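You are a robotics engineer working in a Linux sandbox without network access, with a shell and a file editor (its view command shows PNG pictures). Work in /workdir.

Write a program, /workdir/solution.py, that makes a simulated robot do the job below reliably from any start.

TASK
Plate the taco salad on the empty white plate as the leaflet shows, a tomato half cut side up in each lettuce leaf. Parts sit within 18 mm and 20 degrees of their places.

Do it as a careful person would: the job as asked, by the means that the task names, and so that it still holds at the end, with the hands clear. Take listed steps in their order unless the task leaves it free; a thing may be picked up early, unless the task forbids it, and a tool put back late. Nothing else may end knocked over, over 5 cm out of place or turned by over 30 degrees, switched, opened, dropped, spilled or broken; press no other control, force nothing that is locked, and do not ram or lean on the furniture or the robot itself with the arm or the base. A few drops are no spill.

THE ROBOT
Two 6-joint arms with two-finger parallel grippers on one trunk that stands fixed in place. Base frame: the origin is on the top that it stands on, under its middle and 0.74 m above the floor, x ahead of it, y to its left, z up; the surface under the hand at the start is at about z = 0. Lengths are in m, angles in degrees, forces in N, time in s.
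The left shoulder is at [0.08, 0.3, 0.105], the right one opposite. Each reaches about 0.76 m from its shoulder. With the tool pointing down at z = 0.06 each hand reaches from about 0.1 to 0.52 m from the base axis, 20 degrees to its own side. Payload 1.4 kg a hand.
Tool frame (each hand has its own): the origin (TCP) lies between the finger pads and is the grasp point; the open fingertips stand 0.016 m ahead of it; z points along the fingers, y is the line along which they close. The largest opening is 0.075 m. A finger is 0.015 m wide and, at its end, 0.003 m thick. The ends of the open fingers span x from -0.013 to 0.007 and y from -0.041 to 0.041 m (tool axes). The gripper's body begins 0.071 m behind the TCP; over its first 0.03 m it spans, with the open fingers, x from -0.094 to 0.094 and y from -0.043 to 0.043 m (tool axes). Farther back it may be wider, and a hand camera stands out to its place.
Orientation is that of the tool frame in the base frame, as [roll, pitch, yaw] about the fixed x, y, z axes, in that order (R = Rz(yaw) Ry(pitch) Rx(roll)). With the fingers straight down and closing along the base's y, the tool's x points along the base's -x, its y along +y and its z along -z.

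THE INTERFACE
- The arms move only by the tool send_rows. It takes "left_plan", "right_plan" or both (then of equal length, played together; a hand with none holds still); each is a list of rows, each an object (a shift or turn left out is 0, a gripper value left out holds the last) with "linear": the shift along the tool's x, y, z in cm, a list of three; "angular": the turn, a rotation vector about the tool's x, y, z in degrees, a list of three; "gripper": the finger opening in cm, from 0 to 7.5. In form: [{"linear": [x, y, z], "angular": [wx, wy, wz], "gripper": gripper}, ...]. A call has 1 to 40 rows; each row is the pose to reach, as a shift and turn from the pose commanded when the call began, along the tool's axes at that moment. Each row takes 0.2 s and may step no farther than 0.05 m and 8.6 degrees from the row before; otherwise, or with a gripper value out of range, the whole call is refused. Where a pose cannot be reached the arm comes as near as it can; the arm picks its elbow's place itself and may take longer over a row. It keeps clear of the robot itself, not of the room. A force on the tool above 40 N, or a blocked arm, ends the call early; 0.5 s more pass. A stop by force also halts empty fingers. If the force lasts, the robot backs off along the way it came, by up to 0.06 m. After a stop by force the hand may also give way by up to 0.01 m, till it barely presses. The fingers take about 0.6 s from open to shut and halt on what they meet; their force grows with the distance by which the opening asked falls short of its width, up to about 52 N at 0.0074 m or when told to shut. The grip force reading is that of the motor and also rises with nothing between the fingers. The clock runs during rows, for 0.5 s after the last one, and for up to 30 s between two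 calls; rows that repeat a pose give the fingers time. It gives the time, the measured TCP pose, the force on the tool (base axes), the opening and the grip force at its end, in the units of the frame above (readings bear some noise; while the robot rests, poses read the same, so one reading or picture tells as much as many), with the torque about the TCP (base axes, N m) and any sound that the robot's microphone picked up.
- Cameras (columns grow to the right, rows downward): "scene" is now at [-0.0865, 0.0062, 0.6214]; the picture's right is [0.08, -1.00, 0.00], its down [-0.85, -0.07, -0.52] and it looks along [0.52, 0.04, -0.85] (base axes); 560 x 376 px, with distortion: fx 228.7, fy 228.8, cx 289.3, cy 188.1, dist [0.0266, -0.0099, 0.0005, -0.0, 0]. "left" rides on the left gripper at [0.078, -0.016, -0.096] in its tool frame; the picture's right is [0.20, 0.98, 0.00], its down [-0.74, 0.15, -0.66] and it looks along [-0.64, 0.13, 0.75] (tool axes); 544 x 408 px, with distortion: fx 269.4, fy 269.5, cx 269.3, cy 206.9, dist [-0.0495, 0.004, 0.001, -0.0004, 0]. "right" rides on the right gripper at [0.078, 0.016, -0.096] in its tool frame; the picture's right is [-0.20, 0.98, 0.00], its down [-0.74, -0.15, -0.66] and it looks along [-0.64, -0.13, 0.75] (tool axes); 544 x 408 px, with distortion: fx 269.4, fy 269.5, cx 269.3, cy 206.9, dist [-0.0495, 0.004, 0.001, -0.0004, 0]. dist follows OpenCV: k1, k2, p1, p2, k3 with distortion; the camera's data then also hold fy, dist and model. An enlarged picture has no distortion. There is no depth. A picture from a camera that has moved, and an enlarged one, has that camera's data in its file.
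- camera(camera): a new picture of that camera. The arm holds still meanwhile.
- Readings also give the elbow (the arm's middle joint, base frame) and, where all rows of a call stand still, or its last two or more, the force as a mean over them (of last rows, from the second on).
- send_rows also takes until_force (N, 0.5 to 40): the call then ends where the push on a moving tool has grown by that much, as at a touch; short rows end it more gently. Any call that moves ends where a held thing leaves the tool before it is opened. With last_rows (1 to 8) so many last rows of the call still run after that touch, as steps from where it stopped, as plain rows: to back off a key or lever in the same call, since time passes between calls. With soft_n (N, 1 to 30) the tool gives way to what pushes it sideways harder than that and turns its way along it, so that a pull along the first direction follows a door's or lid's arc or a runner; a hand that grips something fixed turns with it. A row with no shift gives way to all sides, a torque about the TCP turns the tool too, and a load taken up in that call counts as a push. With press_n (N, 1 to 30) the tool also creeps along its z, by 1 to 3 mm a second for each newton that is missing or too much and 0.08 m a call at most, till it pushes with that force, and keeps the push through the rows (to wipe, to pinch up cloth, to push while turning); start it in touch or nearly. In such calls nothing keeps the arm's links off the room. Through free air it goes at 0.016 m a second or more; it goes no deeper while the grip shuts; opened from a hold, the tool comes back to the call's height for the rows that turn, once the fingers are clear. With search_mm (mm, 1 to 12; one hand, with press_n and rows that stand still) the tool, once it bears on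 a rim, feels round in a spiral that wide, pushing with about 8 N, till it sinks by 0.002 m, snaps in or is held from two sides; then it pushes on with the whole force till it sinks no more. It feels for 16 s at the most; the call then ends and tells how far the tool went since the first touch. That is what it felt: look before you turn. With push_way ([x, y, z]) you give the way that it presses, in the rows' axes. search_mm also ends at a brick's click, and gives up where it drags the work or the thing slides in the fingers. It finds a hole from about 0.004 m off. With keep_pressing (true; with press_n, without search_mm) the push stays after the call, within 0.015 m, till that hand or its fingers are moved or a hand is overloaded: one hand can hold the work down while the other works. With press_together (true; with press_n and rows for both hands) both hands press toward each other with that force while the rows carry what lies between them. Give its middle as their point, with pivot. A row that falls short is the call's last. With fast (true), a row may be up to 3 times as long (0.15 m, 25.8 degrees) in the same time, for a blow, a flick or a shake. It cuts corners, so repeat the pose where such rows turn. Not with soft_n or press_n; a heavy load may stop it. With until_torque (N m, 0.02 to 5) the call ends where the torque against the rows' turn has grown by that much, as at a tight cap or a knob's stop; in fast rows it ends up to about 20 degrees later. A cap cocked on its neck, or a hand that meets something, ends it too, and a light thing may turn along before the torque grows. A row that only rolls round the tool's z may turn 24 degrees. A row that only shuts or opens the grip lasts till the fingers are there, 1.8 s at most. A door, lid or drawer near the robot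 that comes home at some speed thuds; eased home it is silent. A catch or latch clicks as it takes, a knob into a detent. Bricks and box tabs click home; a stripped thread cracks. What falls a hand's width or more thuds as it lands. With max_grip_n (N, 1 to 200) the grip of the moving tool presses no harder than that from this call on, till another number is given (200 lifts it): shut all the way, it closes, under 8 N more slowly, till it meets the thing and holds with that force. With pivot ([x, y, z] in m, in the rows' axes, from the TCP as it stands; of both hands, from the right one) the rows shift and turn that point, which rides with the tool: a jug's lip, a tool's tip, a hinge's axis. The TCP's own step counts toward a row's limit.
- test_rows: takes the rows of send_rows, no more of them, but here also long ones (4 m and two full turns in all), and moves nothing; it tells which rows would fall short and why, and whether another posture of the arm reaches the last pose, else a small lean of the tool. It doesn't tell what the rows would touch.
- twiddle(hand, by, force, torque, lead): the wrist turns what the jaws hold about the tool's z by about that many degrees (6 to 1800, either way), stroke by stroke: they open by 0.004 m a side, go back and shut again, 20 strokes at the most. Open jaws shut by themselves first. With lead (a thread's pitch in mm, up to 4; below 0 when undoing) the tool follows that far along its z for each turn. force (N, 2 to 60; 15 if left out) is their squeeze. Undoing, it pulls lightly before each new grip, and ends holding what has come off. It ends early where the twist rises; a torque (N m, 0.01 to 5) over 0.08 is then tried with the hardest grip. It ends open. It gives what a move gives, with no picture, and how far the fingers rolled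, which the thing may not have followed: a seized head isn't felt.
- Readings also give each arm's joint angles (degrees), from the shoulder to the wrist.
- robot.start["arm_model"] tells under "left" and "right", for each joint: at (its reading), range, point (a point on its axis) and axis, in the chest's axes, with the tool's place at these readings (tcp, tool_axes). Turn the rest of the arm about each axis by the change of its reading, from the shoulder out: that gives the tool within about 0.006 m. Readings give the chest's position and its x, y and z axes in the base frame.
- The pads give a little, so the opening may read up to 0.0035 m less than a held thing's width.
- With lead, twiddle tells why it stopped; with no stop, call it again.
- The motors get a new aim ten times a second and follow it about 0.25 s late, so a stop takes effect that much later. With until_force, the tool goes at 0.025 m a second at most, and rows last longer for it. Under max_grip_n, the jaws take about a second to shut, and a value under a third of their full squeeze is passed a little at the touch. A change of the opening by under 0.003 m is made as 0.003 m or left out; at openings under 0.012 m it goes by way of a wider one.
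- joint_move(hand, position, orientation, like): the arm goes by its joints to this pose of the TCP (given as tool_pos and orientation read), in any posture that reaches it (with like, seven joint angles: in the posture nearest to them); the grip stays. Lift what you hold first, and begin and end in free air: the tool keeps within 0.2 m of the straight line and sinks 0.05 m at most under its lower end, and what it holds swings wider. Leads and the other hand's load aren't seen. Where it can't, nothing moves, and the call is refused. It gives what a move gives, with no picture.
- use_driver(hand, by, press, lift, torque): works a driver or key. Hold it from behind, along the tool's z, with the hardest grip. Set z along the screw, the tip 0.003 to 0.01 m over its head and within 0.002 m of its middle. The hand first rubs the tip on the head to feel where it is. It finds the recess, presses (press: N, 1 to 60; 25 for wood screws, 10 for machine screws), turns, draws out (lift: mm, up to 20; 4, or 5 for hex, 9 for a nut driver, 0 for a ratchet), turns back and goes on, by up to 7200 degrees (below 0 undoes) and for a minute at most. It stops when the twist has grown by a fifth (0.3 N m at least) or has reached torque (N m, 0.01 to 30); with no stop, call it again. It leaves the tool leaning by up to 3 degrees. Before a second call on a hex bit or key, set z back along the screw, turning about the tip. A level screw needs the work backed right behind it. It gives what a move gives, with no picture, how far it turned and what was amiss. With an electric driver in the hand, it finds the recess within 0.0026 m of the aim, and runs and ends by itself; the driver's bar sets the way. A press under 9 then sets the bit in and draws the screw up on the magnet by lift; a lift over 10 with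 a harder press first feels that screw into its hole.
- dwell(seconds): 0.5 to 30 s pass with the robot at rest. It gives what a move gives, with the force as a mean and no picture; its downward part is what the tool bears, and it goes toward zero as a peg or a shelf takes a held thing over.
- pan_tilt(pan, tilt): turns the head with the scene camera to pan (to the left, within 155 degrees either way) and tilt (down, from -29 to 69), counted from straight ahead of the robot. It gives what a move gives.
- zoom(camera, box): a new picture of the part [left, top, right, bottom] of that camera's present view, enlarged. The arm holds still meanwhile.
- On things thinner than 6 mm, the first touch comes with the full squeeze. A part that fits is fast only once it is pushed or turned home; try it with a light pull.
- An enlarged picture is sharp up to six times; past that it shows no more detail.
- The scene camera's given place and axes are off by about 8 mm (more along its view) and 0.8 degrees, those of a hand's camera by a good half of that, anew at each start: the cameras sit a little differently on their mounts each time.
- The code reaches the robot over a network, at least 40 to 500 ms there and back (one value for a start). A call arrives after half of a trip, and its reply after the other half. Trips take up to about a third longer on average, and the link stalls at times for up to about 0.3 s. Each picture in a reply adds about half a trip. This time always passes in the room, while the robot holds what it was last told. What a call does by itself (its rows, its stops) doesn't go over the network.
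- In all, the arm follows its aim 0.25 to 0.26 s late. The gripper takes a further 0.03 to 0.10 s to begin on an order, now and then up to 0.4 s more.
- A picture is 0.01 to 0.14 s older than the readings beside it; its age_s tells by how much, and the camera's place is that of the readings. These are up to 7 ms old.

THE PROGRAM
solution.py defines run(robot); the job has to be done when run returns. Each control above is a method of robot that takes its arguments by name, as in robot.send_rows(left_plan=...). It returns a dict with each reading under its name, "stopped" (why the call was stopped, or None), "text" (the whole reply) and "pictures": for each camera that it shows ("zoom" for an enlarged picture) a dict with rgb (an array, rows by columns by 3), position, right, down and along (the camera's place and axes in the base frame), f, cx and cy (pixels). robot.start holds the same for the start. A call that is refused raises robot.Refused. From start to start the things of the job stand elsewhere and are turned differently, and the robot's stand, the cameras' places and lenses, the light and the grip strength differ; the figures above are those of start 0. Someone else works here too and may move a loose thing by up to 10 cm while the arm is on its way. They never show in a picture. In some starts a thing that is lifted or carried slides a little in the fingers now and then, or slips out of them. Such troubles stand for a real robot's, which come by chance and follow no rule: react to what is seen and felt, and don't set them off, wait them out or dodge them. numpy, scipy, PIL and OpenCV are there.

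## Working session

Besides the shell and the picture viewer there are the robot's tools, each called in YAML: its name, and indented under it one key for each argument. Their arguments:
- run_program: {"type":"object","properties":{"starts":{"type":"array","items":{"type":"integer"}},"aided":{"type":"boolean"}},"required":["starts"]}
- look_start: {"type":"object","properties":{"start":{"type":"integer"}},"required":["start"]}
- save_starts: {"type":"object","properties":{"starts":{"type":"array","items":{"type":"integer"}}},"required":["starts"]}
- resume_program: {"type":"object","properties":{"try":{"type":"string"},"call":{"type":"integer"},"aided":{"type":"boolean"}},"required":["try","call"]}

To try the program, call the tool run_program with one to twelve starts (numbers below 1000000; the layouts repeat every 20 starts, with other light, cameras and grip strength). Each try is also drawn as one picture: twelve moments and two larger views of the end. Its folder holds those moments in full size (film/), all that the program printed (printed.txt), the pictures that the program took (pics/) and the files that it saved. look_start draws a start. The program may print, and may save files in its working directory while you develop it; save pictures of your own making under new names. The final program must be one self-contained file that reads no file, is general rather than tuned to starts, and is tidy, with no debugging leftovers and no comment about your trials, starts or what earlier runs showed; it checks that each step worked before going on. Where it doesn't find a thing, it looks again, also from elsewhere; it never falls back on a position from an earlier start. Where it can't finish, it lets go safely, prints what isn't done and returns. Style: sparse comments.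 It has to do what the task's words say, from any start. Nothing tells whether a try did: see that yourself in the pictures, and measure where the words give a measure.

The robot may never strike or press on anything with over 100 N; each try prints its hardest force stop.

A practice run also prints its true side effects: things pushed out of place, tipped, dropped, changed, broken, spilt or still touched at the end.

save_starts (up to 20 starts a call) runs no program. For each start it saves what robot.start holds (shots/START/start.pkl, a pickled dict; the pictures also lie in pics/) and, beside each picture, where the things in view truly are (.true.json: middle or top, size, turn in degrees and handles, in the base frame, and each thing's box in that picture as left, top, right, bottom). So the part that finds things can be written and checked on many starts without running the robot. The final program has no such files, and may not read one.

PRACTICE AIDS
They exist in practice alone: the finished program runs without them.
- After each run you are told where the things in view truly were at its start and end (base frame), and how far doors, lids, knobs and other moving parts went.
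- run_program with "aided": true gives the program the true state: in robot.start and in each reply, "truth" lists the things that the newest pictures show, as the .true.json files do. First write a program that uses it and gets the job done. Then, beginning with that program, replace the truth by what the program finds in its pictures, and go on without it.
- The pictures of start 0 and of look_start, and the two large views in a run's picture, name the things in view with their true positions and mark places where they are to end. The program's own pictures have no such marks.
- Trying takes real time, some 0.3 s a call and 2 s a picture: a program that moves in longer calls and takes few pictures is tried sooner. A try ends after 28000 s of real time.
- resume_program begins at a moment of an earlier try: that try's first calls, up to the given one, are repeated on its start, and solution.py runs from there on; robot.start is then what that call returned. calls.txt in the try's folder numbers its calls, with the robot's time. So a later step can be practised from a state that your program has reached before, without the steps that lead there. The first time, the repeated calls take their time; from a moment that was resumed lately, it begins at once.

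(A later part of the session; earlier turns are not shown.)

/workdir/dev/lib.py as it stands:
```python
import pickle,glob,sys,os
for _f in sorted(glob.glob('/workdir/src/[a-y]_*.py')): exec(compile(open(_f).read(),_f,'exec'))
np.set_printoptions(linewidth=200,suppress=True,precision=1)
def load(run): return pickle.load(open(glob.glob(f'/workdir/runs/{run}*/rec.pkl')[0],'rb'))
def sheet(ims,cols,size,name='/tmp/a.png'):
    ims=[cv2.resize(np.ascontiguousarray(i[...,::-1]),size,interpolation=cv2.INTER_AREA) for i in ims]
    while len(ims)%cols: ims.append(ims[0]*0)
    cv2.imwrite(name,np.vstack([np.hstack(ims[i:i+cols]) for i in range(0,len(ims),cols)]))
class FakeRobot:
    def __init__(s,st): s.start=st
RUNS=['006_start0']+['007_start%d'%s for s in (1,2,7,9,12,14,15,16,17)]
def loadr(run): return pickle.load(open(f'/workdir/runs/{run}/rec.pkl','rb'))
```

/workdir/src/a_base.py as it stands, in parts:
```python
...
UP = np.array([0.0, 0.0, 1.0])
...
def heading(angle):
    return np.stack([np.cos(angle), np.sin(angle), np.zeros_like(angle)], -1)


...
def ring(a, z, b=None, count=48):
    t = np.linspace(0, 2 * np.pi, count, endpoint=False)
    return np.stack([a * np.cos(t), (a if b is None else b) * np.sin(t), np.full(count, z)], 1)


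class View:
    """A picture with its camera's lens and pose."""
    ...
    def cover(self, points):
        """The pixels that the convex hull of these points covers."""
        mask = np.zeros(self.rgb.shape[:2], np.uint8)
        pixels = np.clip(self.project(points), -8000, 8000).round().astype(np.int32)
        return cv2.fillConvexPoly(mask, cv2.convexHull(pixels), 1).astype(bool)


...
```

View /tmp/a.png

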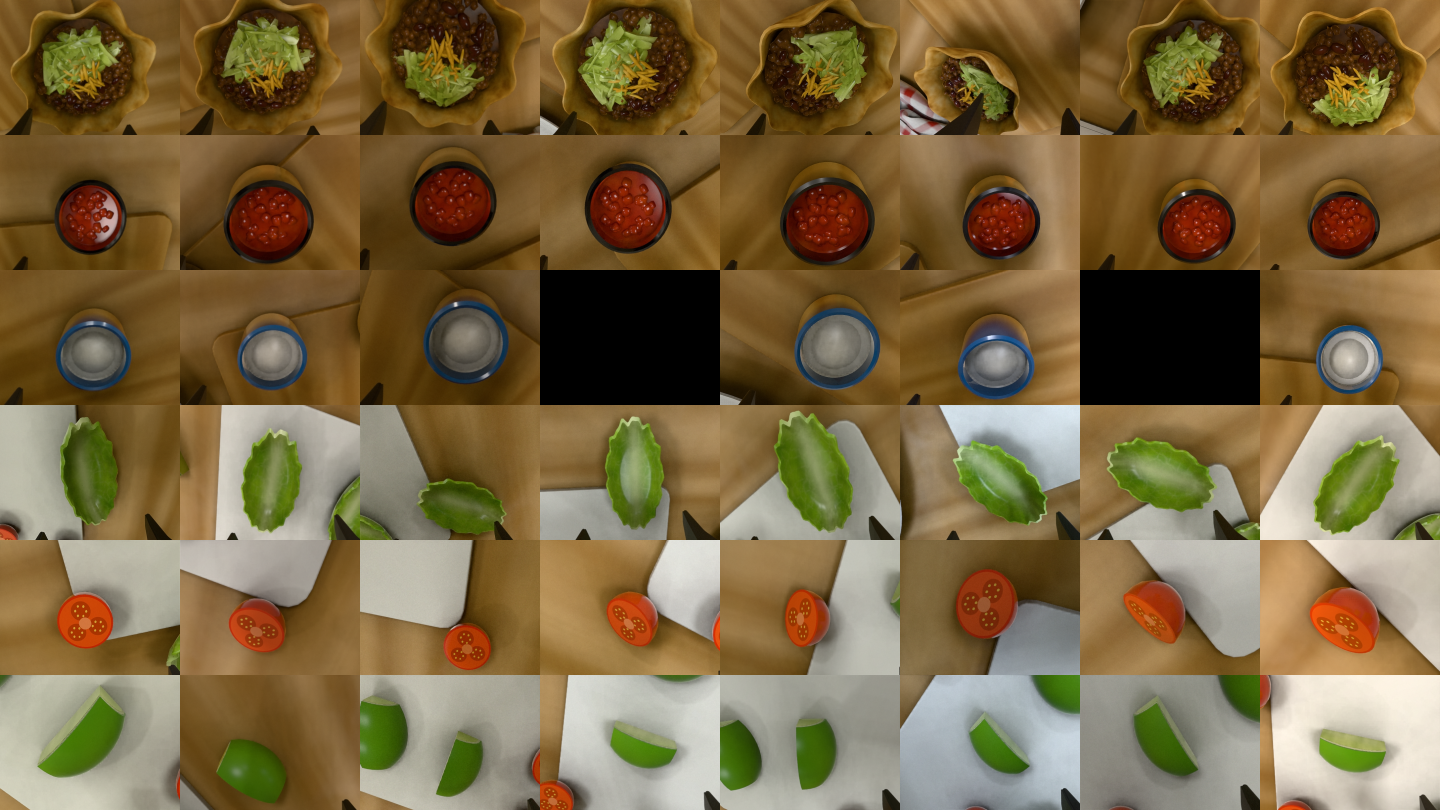

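View /tmp/b.png

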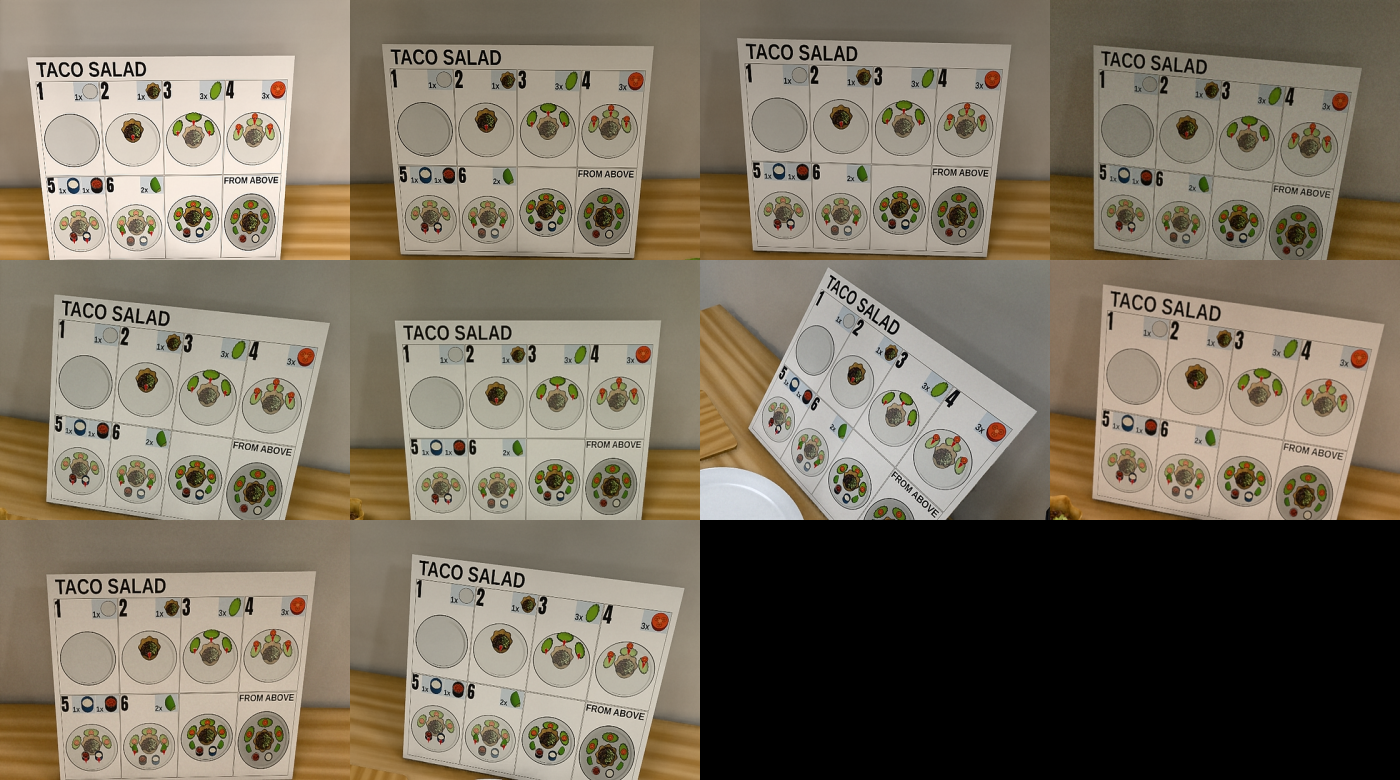

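```bash
cd /workdir/src; cat > c_vision.py <<'E'


# ------------------------------------------------------------------ shapes

def lime_points(arc):
    x, turn = (v.ravel() for v in np.meshgrid(np.linspace(-0.021, 0.021, 15), arc))
    radius = 0.024 * np.sqrt(1 - (x / 0.030) ** 2)
    normals = np.stack([x * 0.64, radius * np.cos(turn), radius * np.sin(turn)], 1)
    return np.stack([x, normals[:, 1] - 0.012, normals[:, 2] - 0.012], 1), normals


def bowl_rim(count=160):
    t = np.linspace(0, 2 * np.pi, count, endpoint=False)
    wave = np.cos(8 * t)
    return heading(t) * (0.0545 + 0.0045 * wave)[:, None] + np.outer(0.023 + 0.004 * wave, UP)


SKIN, SKIN_NORMALS = lime_points(np.linspace(0, np.pi / 2, 13))
POT = np.vstack([ring(0.0225, 0.0145), ring(0.0215, -0.015)])
SHAPES = {
    'bowl': np.vstack([bowl_rim(96), ring(0.050, 0.008), ring(0.045, -0.01), ring(0.032, -0.027)]),
    'leaf': np.vstack([ring(0.0425, 0.009, 0.023), ring(0.036, -0.002, 0.0195), ring(0.022, -0.0105, 0.012)]),
    'tomato': np.vstack([ring(0.0155 * np.cos(t), 0.008 - 0.016 * np.sin(t)) for t in np.linspace(0, 1.4, 9)]),
    'sour cream': POT,
    'salsa': POT,
    'lime': np.vstack([SKIN, [[-0.021, -0.012, -0.012], [0.021, -0.012, -0.012]]]),
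}


# ------------------------------------------------------------------ vision

WAYS = ring(1, 0, count=40)[:, :2]


def grown(mask, by):
    size = 2 * max(int(round(by)), 0) + 1
    return cv2.dilate(mask.astype(np.uint8), cv2.getStructuringElement(cv2.MORPH_ELLIPSE, (size, size))) > 0


def shrunk(mask, by):
    return ~grown(~mask, by)


def filled(mask):
    mask = mask.astype(np.uint8)
    contours = cv2.findContours(mask, cv2.RETR_EXTERNAL, cv2.CHAIN_APPROX_SIMPLE)[0]
    return cv2.drawContours(mask, contours, -1, 1, -1) > 0


def blobs(mask, least=1):
    count, labels, stats, _ = cv2.connectedComponentsWithStats(mask.astype(np.uint8))
    return [labels == i for i in range(1, count) if stats[i, cv2.CC_STAT_AREA] >= least]


def middle(mask):
    return np.argwhere(mask).mean(0)[::-1]


def colours(rgb, white):
    """Masks of the colours that tell the things apart."""
    balanced = cv2.GaussianBlur(rgb.astype(np.float32), (0, 0), 0.8) / white.astype(np.float32)
    hue, sat, value = cv2.split(cv2.cvtColor(balanced, cv2.COLOR_RGB2HSV))
    hue = np.where(hue > 320, hue - 360, hue)
    green = (hue > 57) & (hue < 150) & (sat > 0.17) & (value > 0.14)
    wood = (hue > 24) & (hue < 50) & (sat > 0.4) & (value > 0.17)
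    return {
        'green': green,
        'skin': green & (hue > 82) & (sat > 0.6),
        'red': (hue < 19.5) & (sat > 0.5) & (value > 0.2),
        'blue': (hue > 190) & (hue < 250) & (sat > 0.25) & (value > 0.1),
        'black': ~wood & ~green & (value < 0.42),
        'meat': (hue < 27) & (sat > 0.3) & (value < 0.62) | (value < 0.17),
        'white': (sat < 0.24) & (value > 0.45),
        'wood': wood,
        'hue': hue, 'sat': sat, 'value': value,
    }
E
cd ../dev; python3 - <<'E'
from lib import *
import builtins
def white(rec,st,cam):
    r=[r for r in rec if r['cam']==cam and r['what'] in('all','calib')][0]
    v=View(r['pic']); m=v.cover(ring(0.08,0)+np.array(st['truth'][0]['centre']))&(v.rgb.max(2)>70)
    return np.median(v.rgb[m],0)
ims=[]
for name in ['filled tortilla bowl','salsa pot','sour cream pot','lettuce leaf','vine tomato half','lime wedge']:
  for run in RUNS[1:9]:
    st,rec=loadr(run)
    L=[r for r in rec if r['what']==name and r.get('zoom')]
    L.sort(key=lambda r:-r['t']['tilt'])
    if not L: ims.append(ims[0]*0); continue
    c=colours(L[0]['pic']['rgb'],white(rec,st,L[0]['cam']))
    im=np.zeros(c['red'].shape+(3,),np.uint8)
    for k,col in [('wood',(150,110,50)),('white',(255,255,255)),('black',(70,70,70)),('meat',(120,0,120)),('red',(255,0,0)),('green',(120,255,120)),('skin',(0,150,0)),('blue',(0,0,255))]:
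        if k=='meat' and name[0]!='f' or k=='red' and name[0]=='f': continue
        im[c[k]]=col
    ims.append(im)
sheet(ims,8,(180,135))
E
```

```text
(no output)
```

View /tmp/a.png

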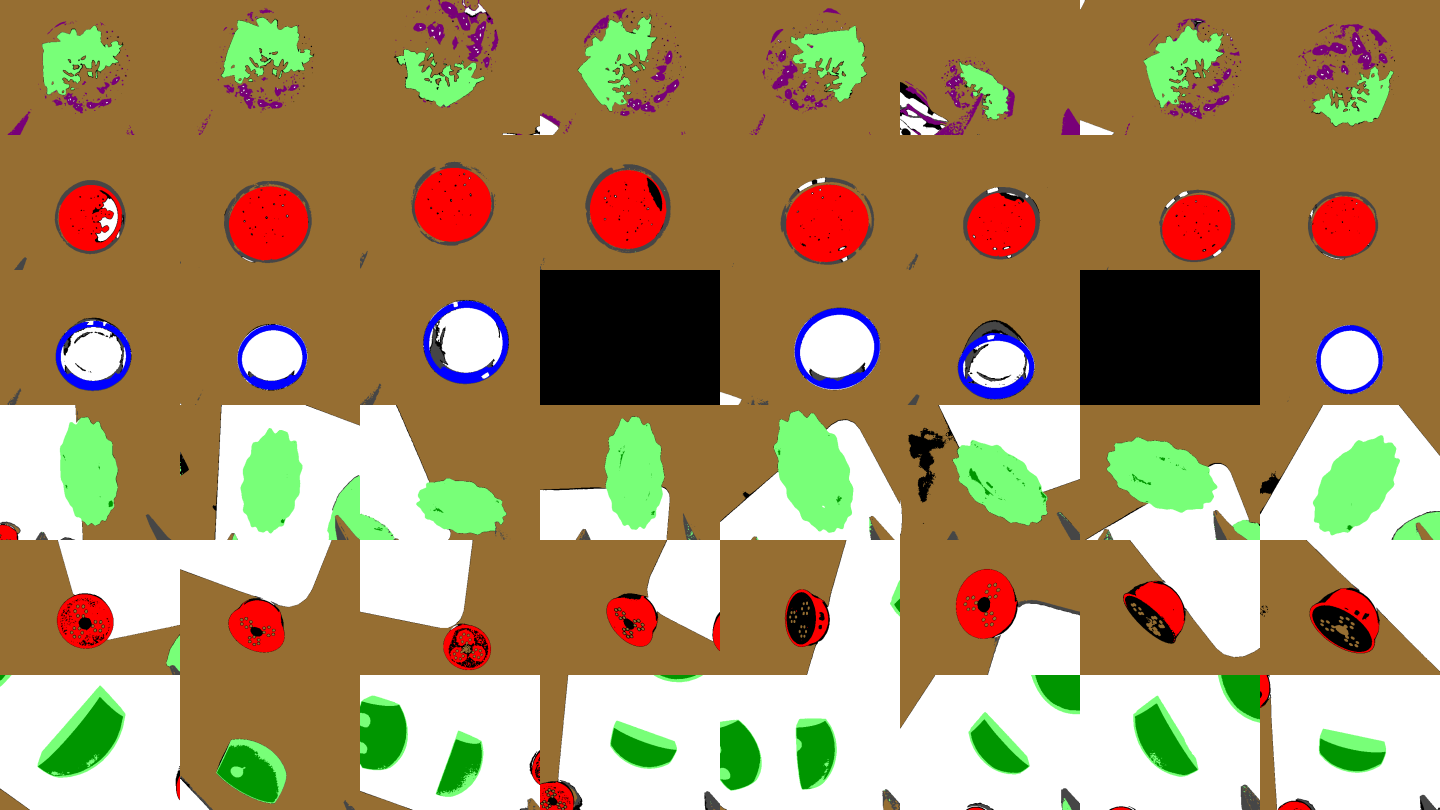

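```bash
cd /workdir/dev; cat >> lib.py <<'E'
def white(rec,st,cam):
    r=[r for r in rec if r['cam']==cam and r['what'] in('all','calib')][0]
    v=View(r['pic']); m=v.cover(ring(0.08,0)+np.array(st['truth'][0]['centre']))&(v.rgb.max(2)>70)
    return np.median(v.rgb[m],0)
KIND={'filled tortilla bowl':'bowl','salsa pot':'salsa','sour cream pot':'sour cream','lettuce leaf':'leaf','vine tomato half':'tomato','lime wedge':'lime'}
E
python3 - <<'E'
from lib import *
np.set_printoptions(precision=2)
for run in RUNS:
    st,rec=loadr(run); W=[];Tm=[];L=[];F=[];WS=[]
    for r in rec:
        if not (r.get('zoom') or r['cam']=='scene'): continue
        c=colours(r['pic']['rgb'],white(rec,st,r['cam']))
        if r['what']=='vine tomato half':
            b=blobs(filled(c['red']),300)
            if not b: continue
            m=max(b,key=np.sum); Tm.append(np.percentile(c['hue'][shrunk(m,2)],[50,90]))
        if r['what'] in('vine tomato half','sour cream pot'):
            w=(c['hue']>15)&(c['hue']<57)&(c['sat']>0.4)&~grown(filled(c['red']),12)&(c['value']>0.2)
            if w.sum()>5000: W.append(np.percentile(c['hue'][w],[0.2,50,99.8])); WS.append(np.percentile(c['sat'][w],[1,50,99]))
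        if r['what']=='lime wedge':
            g=shrunk(c['green'],3); s=g&c['skin']; f=g&(c['hue']<78)
            L.append([np.median(c['hue'][s]),np.median(c['sat'][s])]); 
            if f.sum()>200: F.append([np.median(c['hue'][f]),np.median(c['sat'][f])])
    print(run[-7:],'wood',np.min(W,0)[0].round(),np.median(W,0)[1].round(),np.max(W,0)[2].round(),np.median(WS,0),'tom',np.max(Tm,0).round(),'skin',np.min(L,0),np.max(L,0),'flesh',np.max(F,0) if F else '')
E
```

```text
_start0 wood 21.0 35.0 39.0 [0.45 0.52 0.78] tom [18. 22.] skin [85.97  0.84] [86.33  0.89] flesh [74.07  0.45]
_start1 wood 26.0 36.0 45.0 [0.49 0.57 0.74] tom [19. 21.] skin [85.53  0.9 ] [85.81  0.94] flesh [72.62  0.59]
_start2 wood 30.0 36.0 40.0 [0.48 0.57 0.84] tom [19. 22.] skin [85.12  0.87] [86.42  0.94] flesh [76.55  0.99]
_start7 wood 22.0 37.0 41.0 [0.49 0.63 0.85] tom [19. 23.] skin [85.24  0.93] [85.89  0.94] flesh [70.6   0.59]
_start9 wood 21.0 36.0 39.0 [0.49 0.56 0.8 ] tom [19. 22.] skin [85.76  0.88] [86.15  0.91] flesh [69.43  0.51]
start12 wood 28.0 36.0 41.0 [0.48 0.58 0.79] tom [20. 22.] skin [85.81  0.89] [86.2   0.93] flesh [71.33  0.51]
start14 wood 21.0 35.0 39.0 [0.48 0.59 0.87] tom [18. 21.] skin [88.29  0.85] [88.41  0.88] flesh [73.17  0.34]
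start15 wood 21.0 36.0 49.0 [0.47 0.56 0.77] tom [19. 21.] skin [85.72  0.89] [86.14  0.93] flesh [71.49  0.55]
start16 wood 21.0 36.0 40.0 [0.46 0.56 0.81] tom [21. 23.] skin [85.11  0.87] [85.78  0.92] flesh [73.58  0.84]
start17 wood 22.0 35.0 39.0 [0.46 0.54 0.75] tom [19. 21.] skin [86.64  0.85] [86.97  0.87] flesh [72.64  0.49]
```

```bash
cd /workdir/dev; python3 - <<'E'
from lib import *
st,rec=loadr('006_start0')
ims=[]
for side in ['right','left']:
    r=[r for r in rec if r['cam']==side and r['what']=='calib'][3]
    im=np.clip((r['pic']['rgb']/255.)**0.5*330,0,255).astype(np.uint8)[140:]
    im=cv2.resize(im,None,fx=2,fy=2,interpolation=cv2.INTER_CUBIC)
    for x in range(0,544,50): cv2.putText(im,str(x),(2*x,12),0,0.4,(255,0,0)); cv2.line(im,(2*x,0),(2*x,600),(255,0,0),1) if x%100==0 else 0
    for y in range(150,408,50): cv2.putText(im,str(y),(0,2*(y-140)),0,0.4,(255,0,0)); cv2.line(im,(0,2*(y-140)),(1088,2*(y-140)),(255,0,0),1)
    ims.append(im)
sheet(ims,1,(1088,536))
E
```

```text
(no output)
```

View /tmp/a.png

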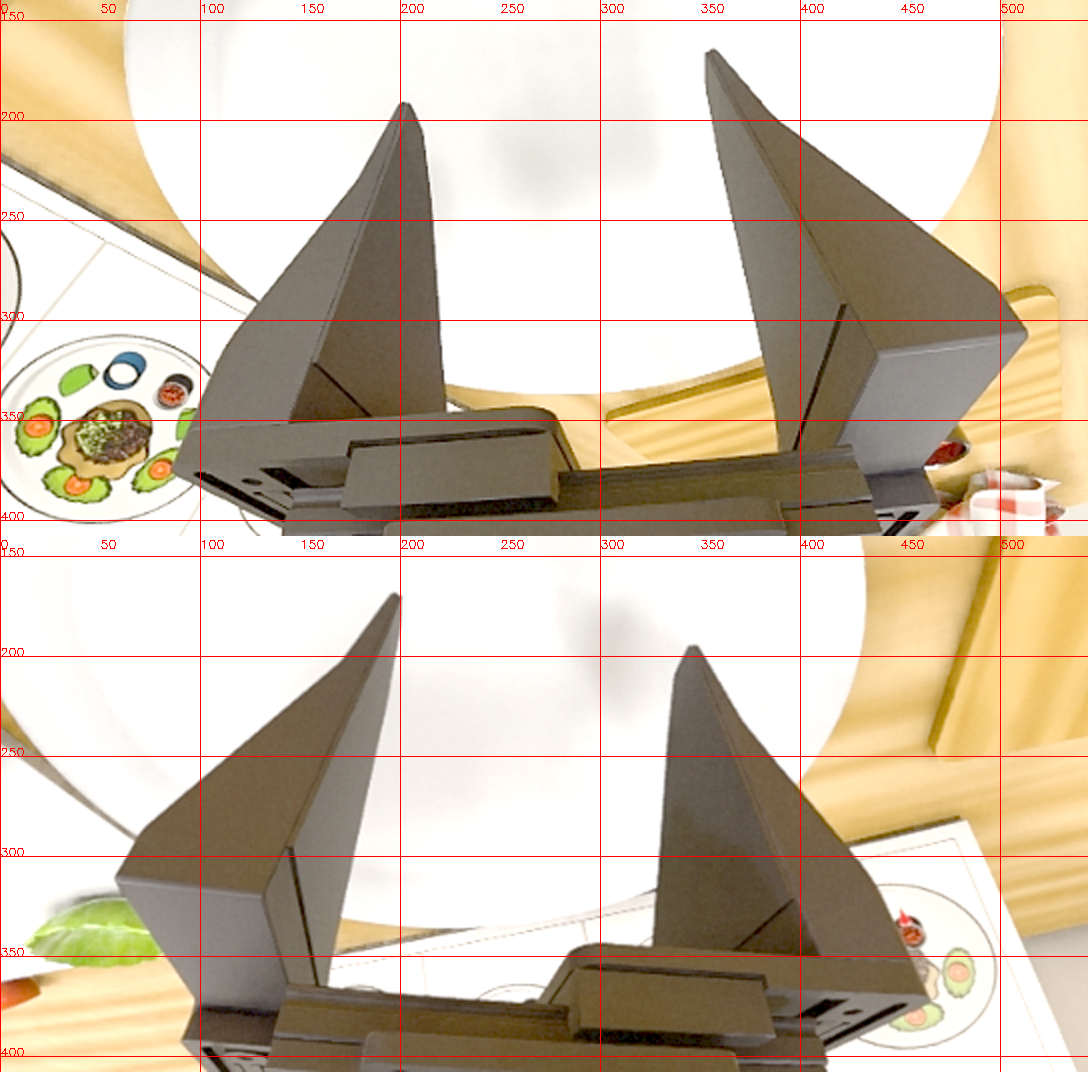

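```bash
cd /workdir; ls -la . src dev runs; cat src/a_base.py
```

```text
.:
total 48
drwxr-xr-x  8 agent agent  4096 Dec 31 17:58 .
drwxr-xr-x 22 root  root   4096 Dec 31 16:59 ..
drwxr-xr-x  2 agent agent  4096 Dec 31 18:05 dev
drwxr-xr-x  2 agent agent  4096 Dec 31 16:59 pics
drwxr-xr-x 18 agent agent  4096 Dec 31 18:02 runs
drwxr-xr-x 22 agent agent  4096 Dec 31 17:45 shots
-rw-r--r--  1 agent agent 16383 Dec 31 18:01 solution.py
drwxr-xr-x  2 agent agent  4096 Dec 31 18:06 src
drwxr-xr-x  3 agent agent  4096 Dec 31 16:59 start0

dev:
total 84
drwxr-xr-x 2 agent agent  4096 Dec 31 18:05 .
drwxr-xr-x 8 agent agent  4096 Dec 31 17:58 ..
-rw-r--r-- 1 agent agent 36329 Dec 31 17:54 camfit.pkl
-rw-r--r-- 1 agent agent  3636 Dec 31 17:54 camfit.py
-rw-r--r-- 1 agent agent  1311 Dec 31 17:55 crops.py
-rw-r--r-- 1 agent agent  4380 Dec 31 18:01 data_main.py
-rw-r--r-- 1 agent agent  1545 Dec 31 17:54 jfit.py
-rw-r--r-- 1 agent agent  1837 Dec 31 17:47 kin.py
-rw-r--r-- 1 agent agent  1150 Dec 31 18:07 lib.py
-rw-r--r-- 1 agent agent  1207 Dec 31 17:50 rect.py
-rw-r--r-- 1 agent agent  1416 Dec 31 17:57 tips.py
-rw-r--r-- 1 agent agent  2698 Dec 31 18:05 truecam.py

runs:
total 72
drwxr-xr-x 18 agent agent 4096 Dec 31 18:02 .
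drwxr-xr-x  8 agent agent 4096 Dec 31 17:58 ..
drwxr-xr-x  3 agent agent 4096 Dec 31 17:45 002_start1
drwxr-xr-x  4 agent agent 4096 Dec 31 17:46 003_start0
drwxr-xr-x  4 agent agent 4096 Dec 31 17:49 004_start0
drwxr-xr-x  4 agent agent 4096 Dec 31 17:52 005_start0
drwxr-xr-x  4 agent agent 4096 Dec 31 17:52 005_start3
drwxr-xr-x  4 agent agent 4096 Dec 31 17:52 005_start6
drwxr-xr-x  4 agent agent 4096 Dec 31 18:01 006_start0
drwxr-xr-x  4 agent agent 4096 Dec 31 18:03 007_start1
drwxr-xr-x  4 agent agent 4096 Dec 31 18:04 007_start12
drwxr-xr-x  4 agent agent 4096 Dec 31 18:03 007_start14
drwxr-xr-x  4 agent agent 4096 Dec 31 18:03 007_start15
drwxr-xr-x  4 agent agent 4096 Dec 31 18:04 007_start16
drwxr-xr-x  4 agent agent 4096 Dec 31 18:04 007_start17
drwxr-xr-x  4 agent agent 4096 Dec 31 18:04 007_start2
drwxr-xr-x  4 agent agent 4096 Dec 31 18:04 007_start7
drwxr-xr-x  4 agent agent 4096 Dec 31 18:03 007_start9

src:
total 28
drwxr-xr-x 2 agent agent 4096 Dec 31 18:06 .
drwxr-xr-x 8 agent agent 4096 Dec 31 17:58 ..
-rw-r--r-- 1 agent agent 7014 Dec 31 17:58 a_base.py
-rw-r--r-- 1 agent agent 4989 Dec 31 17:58 b_arm.py
-rw-r--r-- 1 agent agent 2908 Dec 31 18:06 c_vision.py
"""Plates the taco salad as the leaflet shows."""
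import cv2
import numpy as np
from scipy.ndimage import map_coordinates
from scipy.optimize import least_squares
from scipy.spatial.transform import Rotation

DEG = np.pi / 180
UP = np.array([0.0, 0.0, 1.0])
DOWN = np.diag([-1.0, 1.0, -1.0])


# ---------------------------------------------------------------- geometry

def rot(vector):
    return Rotation.from_rotvec(vector).as_matrix()


def rotvec(matrix):
    return Rotation.from_matrix(matrix).as_rotvec()


def rot_z(angle):
    return rot(np.multiply.outer(angle, UP))


def pose(R=None, p=(0.0, 0.0, 0.0)):
    R, p = np.eye(3) if R is None else R, np.asarray(p, float)
    T = np.zeros(np.broadcast_shapes(R.shape[:-2], p.shape[:-1]) + (4, 4))
    T[..., :3, :3], T[..., :3, 3], T[..., 3, 3] = R, p, 1.0
    return T


def inv(T):
    return np.linalg.inv(T)


def apply(T, points):
    return points @ T[:3, :3].T + T[:3, 3]


def shifted(T, by):
    return pose(p=by) @ T


def nudged(T, x):
    """T shifted by x[:3] and turned about its own origin by x[3:6], both in base axes."""
    return pose(rot(x[3:6]) @ T[:3, :3], T[:3, 3] + x[:3])


def wrap(angle, period=2 * np.pi):
    return (angle + period / 2) % period - period / 2


def heading(angle):
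    return np.stack([np.cos(angle), np.sin(angle), np.zeros_like(angle)], -1)


def swing(axis):
    """The shortest turn that takes the vertical to this axis."""
    across = np.cross(UP, axis)
    size = np.linalg.norm(across, axis=-1, keepdims=True)
    return across / np.maximum(size, 1e-9) * np.arctan2(size, axis[..., 2:])


def tilt_of(T):
    return np.arccos(np.clip(T[..., 2, 2], -1, 1))


def yaw_of(T):
    R = rot(-swing(T[:3, 2])) @ T[:3, :3]
    return np.arctan2(R[1, 0], R[0, 0])


def gap(a, b):
    """The distance between two poses, seen from above."""
    return np.linalg.norm(a[:2, 3] - b[:2, 3])


def ring(a, z, b=None, count=48):
    t = np.linspace(0, 2 * np.pi, count, endpoint=False)
    return np.stack([a * np.cos(t), (a if b is None else b) * np.sin(t), np.full(count, z)], 1)


class View:
    """A picture with its camera's lens and pose."""

    def __init__(self, picture):
        self.rgb = picture['rgb']
        self.size = np.array(self.rgb.shape[1::-1])
        self.focal = np.array([picture['f'], picture.get('fy', picture['f'])])
        self.centre = np.array([picture['cx'], picture['cy']])
        self.dist = np.array(picture.get('dist', np.zeros(5)), float)
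        axes = np.array([picture['right'], picture['down'], picture['along']]).T
        self.given = self.T = pose(rot(rotvec(axes)), picture['position'])
        self.blocked = np.zeros(self.rgb.shape[:2], bool)

    def flat(self, points, T=None):
        """Base-frame points on the camera's image plane at unit depth."""
        T = self.T if T is None else T
        local = (points - T[:3, 3]) @ T[:3, :3]
        return local[..., :2] / np.maximum(local[..., 2:], 0.01)

    def project(self, points, T=None):
        xy = self.flat(points, T)
        x, y = xy[..., 0], xy[..., 1]
        r2 = np.minimum(x * x + y * y, 2.5)
        k1, k2, p1, p2, k3 = self.dist
        radial = 1 + r2 * (k1 + r2 * (k2 + r2 * k3))
        bent = np.stack([x * radial + 2 * p1 * x * y + p2 * (r2 + 2 * x * x),
                         y * radial + 2 * p2 * x * y + p1 * (r2 + 2 * y * y)], -1)
        return bent * self.focal + self.centre

    def unbend(self, pixels):
        xy = (np.asarray(pixels, float).reshape(-1, 1, 2) - self.centre) / self.focal
        return cv2.undistortPoints(xy, np.eye(3), self.dist)[:, 0]

    def rays(self, pixels):
        xy = self.unbend(pixels)
        return np.c_[xy, np.ones(len(xy))] @ self.T[:3, :3].T

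    def on_level(self, pixels, z):
        rays = self.rays(pixels)
        return self.T[:3, 3] + rays * (z - self.T[2, 3]) / np.minimum(rays[:, 2:], -0.02)

    def cover(self, points):
        """The pixels that the convex hull of these points covers."""
        mask = np.zeros(self.rgb.shape[:2], np.uint8)
        pixels = np.clip(self.project(points), -8000, 8000).round().astype(np.int32)
        return cv2.fillConvexPoly(mask, cv2.convexHull(pixels), 1).astype(bool)


# -------------------------------------------------------------- kinematics

class Chain:
    """Forward and closed-form inverse kinematics of one arm."""

    USED = [0, 1, 3, 4, 5, 6]
    SQUARE = np.array([0, 0, 90, 90, 90, 0]) * DEG

    def __init__(self, start, side):
        model = start['arm_model'][side]
        chest = pose(np.array(start['chest axes']).T, start['chest position'])
        self.at = np.radians(model['at'])[self.USED]
        self.limits = np.radians(model['range'])[self.USED]
        self.points = apply(chest, np.array(model['point'])[self.USED])
        axes = np.array(model['axis'])[self.USED] @ chest[:3, :3].T
        self.axes = axes / np.linalg.norm(axes, axis=1, keepdims=True)
        self.tool = chest @ pose(rot(rotvec(np.array(model['tool_axes']).T)), model['tcp'])

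        links = self.links(self.SQUARE)
        points = np.array([apply(T, p) for T, p in zip(links, self.points)])
        axes = np.array([T[:3, :3] @ a for T, a in zip(links, self.axes)])
        self.signs = np.sign(axes.sum(1))
        self.base = points[0] * [1, 1, 0]
        wrist = np.array([points[5, 0], points[5, 1], points[4, 2]])
        self.wrist = apply(inv(links[-1] @ self.tool), wrist)
        plane = [complex(p[0] - self.base[0], p[2]) for p in (*points[1:4], wrist)]
        self.shoulder, (self.upper, self.fore, self.last) = plane[0], np.diff(plane)

    def links(self, q):
        T, result = np.eye(4), []
        for R, p in zip(rot(self.axes * (q - self.at)[:, None]), self.points):
            T = T @ pose(R, p - R @ p)
            result.append(T)
        return result

    def forward(self, q):
        return self.links(q)[-1] @ self.tool

    def azimuth(self, T):
        w = T[..., :3, :3] @ self.wrist + T[..., :3, 3] - self.base
        return np.arctan2(w[..., 1], w[..., 0])

    def inverse(self, T):
        w = T[..., :3, :3] @ self.wrist + T[..., :3, 3] - self.base
        azimuth = np.arctan2(w[..., 1], w[..., 0])
        R = rot_z(-azimuth) @ T[..., :3, :3] @ DOWN
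        pitch = np.arctan2(R[..., 0, 2], R[..., 2, 2])
        sway = -np.arcsin(np.clip(R[..., 1, 2], -1, 1))
        roll = np.arctan2(R[..., 1, 0], R[..., 1, 1])
        span = np.hypot(w[..., 0], w[..., 1]) + 1j * w[..., 2] - self.last * np.exp(-1j * pitch) - self.shoulder
        a, b = abs(self.upper), abs(self.fore)
        bend = np.arccos(np.clip((abs(span) ** 2 - a * a - b * b) / (2 * a * b), -1, 1))
        lift = np.angle(self.upper * (a + b * np.exp(-1j * bend)) / span)
        elbow = bend - np.angle(self.upper / self.fore)
        turns = np.stack([azimuth, lift, elbow, pitch - lift - elbow, sway, roll], -1)
        return self.SQUARE + self.signs * turns

    def margin(self, q):
        return np.minimum(q - self.limits[:, 0], self.limits[:, 1] - q).min(-1)
```

```bash
cd /workdir; cat src/b_arm.py src/c_vision.py
```

```text
# -------------------------------------------------------------------- arms

class Trouble(Exception):
    pass


class Arm:
    """One arm. Poses given to it and read from it are true ones, by its calibration."""

    def __init__(self, robot, side):
        self.robot, self.side = robot, side
        self.chain = Chain(robot.start, side)
        self.offsets = np.zeros(6)
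        self.take(robot.start)
        self.aim = self.read
        self.mount = inv(self.read) @ View(robot.start['pictures'][side]).given
        self.parked = False

    def take(self, reply):
        R = Rotation.from_euler('xyz', reply[self.side + '_orientation'], degrees=True).as_matrix()
        self.read = pose(R, reply[self.side + '_tool_pos'])
        self.width = reply[self.side + '_gripper_width']
        self.reply = reply

    def true_pose(self, read, offsets):
        q = self.chain.inverse(read)
        return self.chain.forward(q + offsets) @ inv(self.chain.forward(q)) @ read

    @property
    def tool(self):
        return self.true_pose(self.read, self.offsets)

    def margin(self, T):
        return self.chain.margin(self.chain.inverse(T) - self.offsets)

    def leaned(self, T, margin=4 * DEG):
        """The poses T, leaned outward just as far as the wrist needs to reach them."""
        result = T.reshape(-1, 4, 4).copy()
        for _ in range(45):
            q = self.chain.inverse(result) - self.offsets
            short = (q[:, 3] > self.chain.limits[3, 1] - margin) | (q[:, 2] < self.chain.limits[2, 0] + 3 * margin)
            if not short.any():
                break
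            axis = heading(self.chain.azimuth(result[short]) - np.pi / 2)
            result[short, :3, :3] = rot(axis * DEG) @ result[short, :3, :3]
        return result.reshape(T.shape)

    def between(self, A, B):
        """Close-set poses from A to B, along a line that keeps off the arm's foot."""
        t = np.linspace(0, 1, 60)
        ends = []
        for T in (A, B):
            x, y, z = T[:3, 3] - self.chain.base
            local = pose(rot_z(-np.arctan2(y, x)) @ T[:3, :3] @ DOWN)
            ends.append(np.r_[np.arctan2(y, x), np.hypot(x, y), z, yaw_of(local), swing(local[:3, 2])])
        (a0, r0, z0), (a1, r1, z1) = ends[0][:3], ends[1][:3]
        mix = ends[0] + np.outer(t, ends[1] - ends[0])
        sweep = np.clip(abs(a1 - a0), 1e-4, 3.0)
        radius = r0 * r1 * np.sin(sweep) / (r0 * np.sin(t * sweep) + r1 * np.sin((1 - t) * sweep))
        radius = np.maximum(radius, min(r0, r1, 0.26))
        R = rot_z(mix[:, 0]) @ rot(mix[:, 4:]) @ rot_z(mix[:, 3]) @ DOWN
        return pose(R, self.chain.base + heading(mix[:, 0]) * radius[:, None] + np.outer(mix[:, 2], UP))

    def send(self, poses, grip=None, **options):
        """Plays these poses, given as the motors read them. Tells whether all were played."""
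        for first in range(0, len(poses), 40):
            steps = inv(self.aim) @ np.array(poses[first:first + 40])
            rows = [{'linear': (T[:3, 3] * 100).tolist(), 'angular': np.degrees(rotvec(T[:3, :3])).tolist()}
                    for T in steps]
            if grip is not None:
                for row in rows:
                    row['gripper'] = float(np.clip(grip * 100, 0, 7.5))
            reply = self.robot.send_rows(**{self.side + '_plan': rows}, **options)
            self.take(reply)
            if reply['stopped']:
                self.aim = self.read
                return False
            self.aim = self.aim @ steps[-1]
        return True

    def move(self, *goals, speed=0.2, grip=None, **options):
        """Goes through these poses with a soft start and stop. Tells whether it got there."""
        here = self.true_pose(self.aim, self.offsets)
        path = np.concatenate([self.between(A, B) for A, B in zip((here, *goals), goals)])
        path = self.leaned(path, 2 * DEG)
        q = self.chain.inverse(path) - self.offsets
        steps = inv(path[:-1]) @ path[1:]
        rows = np.maximum(np.linalg.norm(steps[:, :3, 3], axis=1) / (0.2 * speed),
                          np.linalg.norm(rotvec(steps[:, :3, :3]), axis=1) / (7.5 * DEG))
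        along = np.r_[0, np.cumsum(rows + 1e-9)]
        count = int(along[-1]) + 3
        pace = np.minimum(1, 0.4 * np.minimum(np.arange(count) + 1, count - np.arange(count)))
        marks = np.cumsum(pace) / pace.sum() * along[-1]
        q = np.stack([np.interp(marks, along, joint) for joint in q.T], 1)
        self.parked = False
        return self.send([self.chain.forward(row) for row in q], grip, **options)

    def grip(self, opening, force=None):
        self.send([self.aim], opening, **({'max_grip_n': force} if force else {}))

    def park(self):
        out = np.sign(self.chain.base[1]) * np.pi / 2
        spot = self.chain.base + 0.28 * heading(out) + 0.16 * UP
        if not self.parked:
            here = self.tool
            self.parked = self.move(shifted(here, UP * max(0, 0.12 - here[2, 3])), pose(rot_z(out) @ DOWN, spot))


# ------------------------------------------------------------------ shapes

def lime_points(arc):
    x, turn = (v.ravel() for v in np.meshgrid(np.linspace(-0.021, 0.021, 15), arc))
    radius = 0.024 * np.sqrt(1 - (x / 0.030) ** 2)
    normals = np.stack([x * 0.64, radius * np.cos(turn), radius * np.sin(turn)], 1)
    return np.stack([x, normals[:, 1] - 0.012, normals[:, 2] - 0.012], 1), normals


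def bowl_rim(count=160):
    t = np.linspace(0, 2 * np.pi, count, endpoint=False)
    wave = np.cos(8 * t)
    return heading(t) * (0.0545 + 0.0045 * wave)[:, None] + np.outer(0.023 + 0.004 * wave, UP)


SKIN, SKIN_NORMALS = lime_points(np.linspace(0, np.pi / 2, 13))
POT = np.vstack([ring(0.0225, 0.0145), ring(0.0215, -0.015)])
SHAPES = {
    'bowl': np.vstack([bowl_rim(96), ring(0.050, 0.008), ring(0.045, -0.01), ring(0.032, -0.027)]),
    'leaf': np.vstack([ring(0.0425, 0.009, 0.023), ring(0.036, -0.002, 0.0195), ring(0.022, -0.0105, 0.012)]),
    'tomato': np.vstack([ring(0.0155 * np.cos(t), 0.008 - 0.016 * np.sin(t)) for t in np.linspace(0, 1.4, 9)]),
    'sour cream': POT,
    'salsa': POT,
    'lime': np.vstack([SKIN, [[-0.021, -0.012, -0.012], [0.021, -0.012, -0.012]]]),
}


# ------------------------------------------------------------------ vision

WAYS = ring(1, 0, count=40)[:, :2]


def grown(mask, by):
    size = 2 * max(int(round(by)), 0) + 1
    return cv2.dilate(mask.astype(np.uint8), cv2.getStructuringElement(cv2.MORPH_ELLIPSE, (size, size))) > 0


def shrunk(mask, by):
    return ~grown(~mask, by)


def filled(mask):
    mask = mask.astype(np.uint8)
    contours = cv2.findContours(mask, cv2.RETR_EXTERNAL, cv2.CHAIN_APPROX_SIMPLE)[0]
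    return cv2.drawContours(mask, contours, -1, 1, -1) > 0


def blobs(mask, least=1):
    count, labels, stats, _ = cv2.connectedComponentsWithStats(mask.astype(np.uint8))
    return [labels == i for i in range(1, count) if stats[i, cv2.CC_STAT_AREA] >= least]


def middle(mask):
    return np.argwhere(mask).mean(0)[::-1]


def colours(rgb, white):
    """Masks of the colours that tell the things apart."""
    balanced = cv2.GaussianBlur(rgb.astype(np.float32), (0, 0), 0.8) / white.astype(np.float32)
    hue, sat, value = cv2.split(cv2.cvtColor(balanced, cv2.COLOR_RGB2HSV))
    hue = np.where(hue > 320, hue - 360, hue)
    green = (hue > 57) & (hue < 150) & (sat > 0.17) & (value > 0.14)
    wood = (hue > 24) & (hue < 50) & (sat > 0.4) & (value > 0.17)
    return {
        'green': green,
        'skin': green & (hue > 82) & (sat > 0.6),
        'red': (hue < 19.5) & (sat > 0.5) & (value > 0.2),
        'blue': (hue > 190) & (hue < 250) & (sat > 0.25) & (value > 0.1),
        'black': ~wood & ~green & (value < 0.42),
        'meat': (hue < 27) & (sat > 0.3) & (value < 0.62) | (value < 0.17),
        'white': (sat < 0.24) & (value > 0.45),
        'wood': wood,
        'hue': hue, 'sat': sat, 'value': value,
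    }
```

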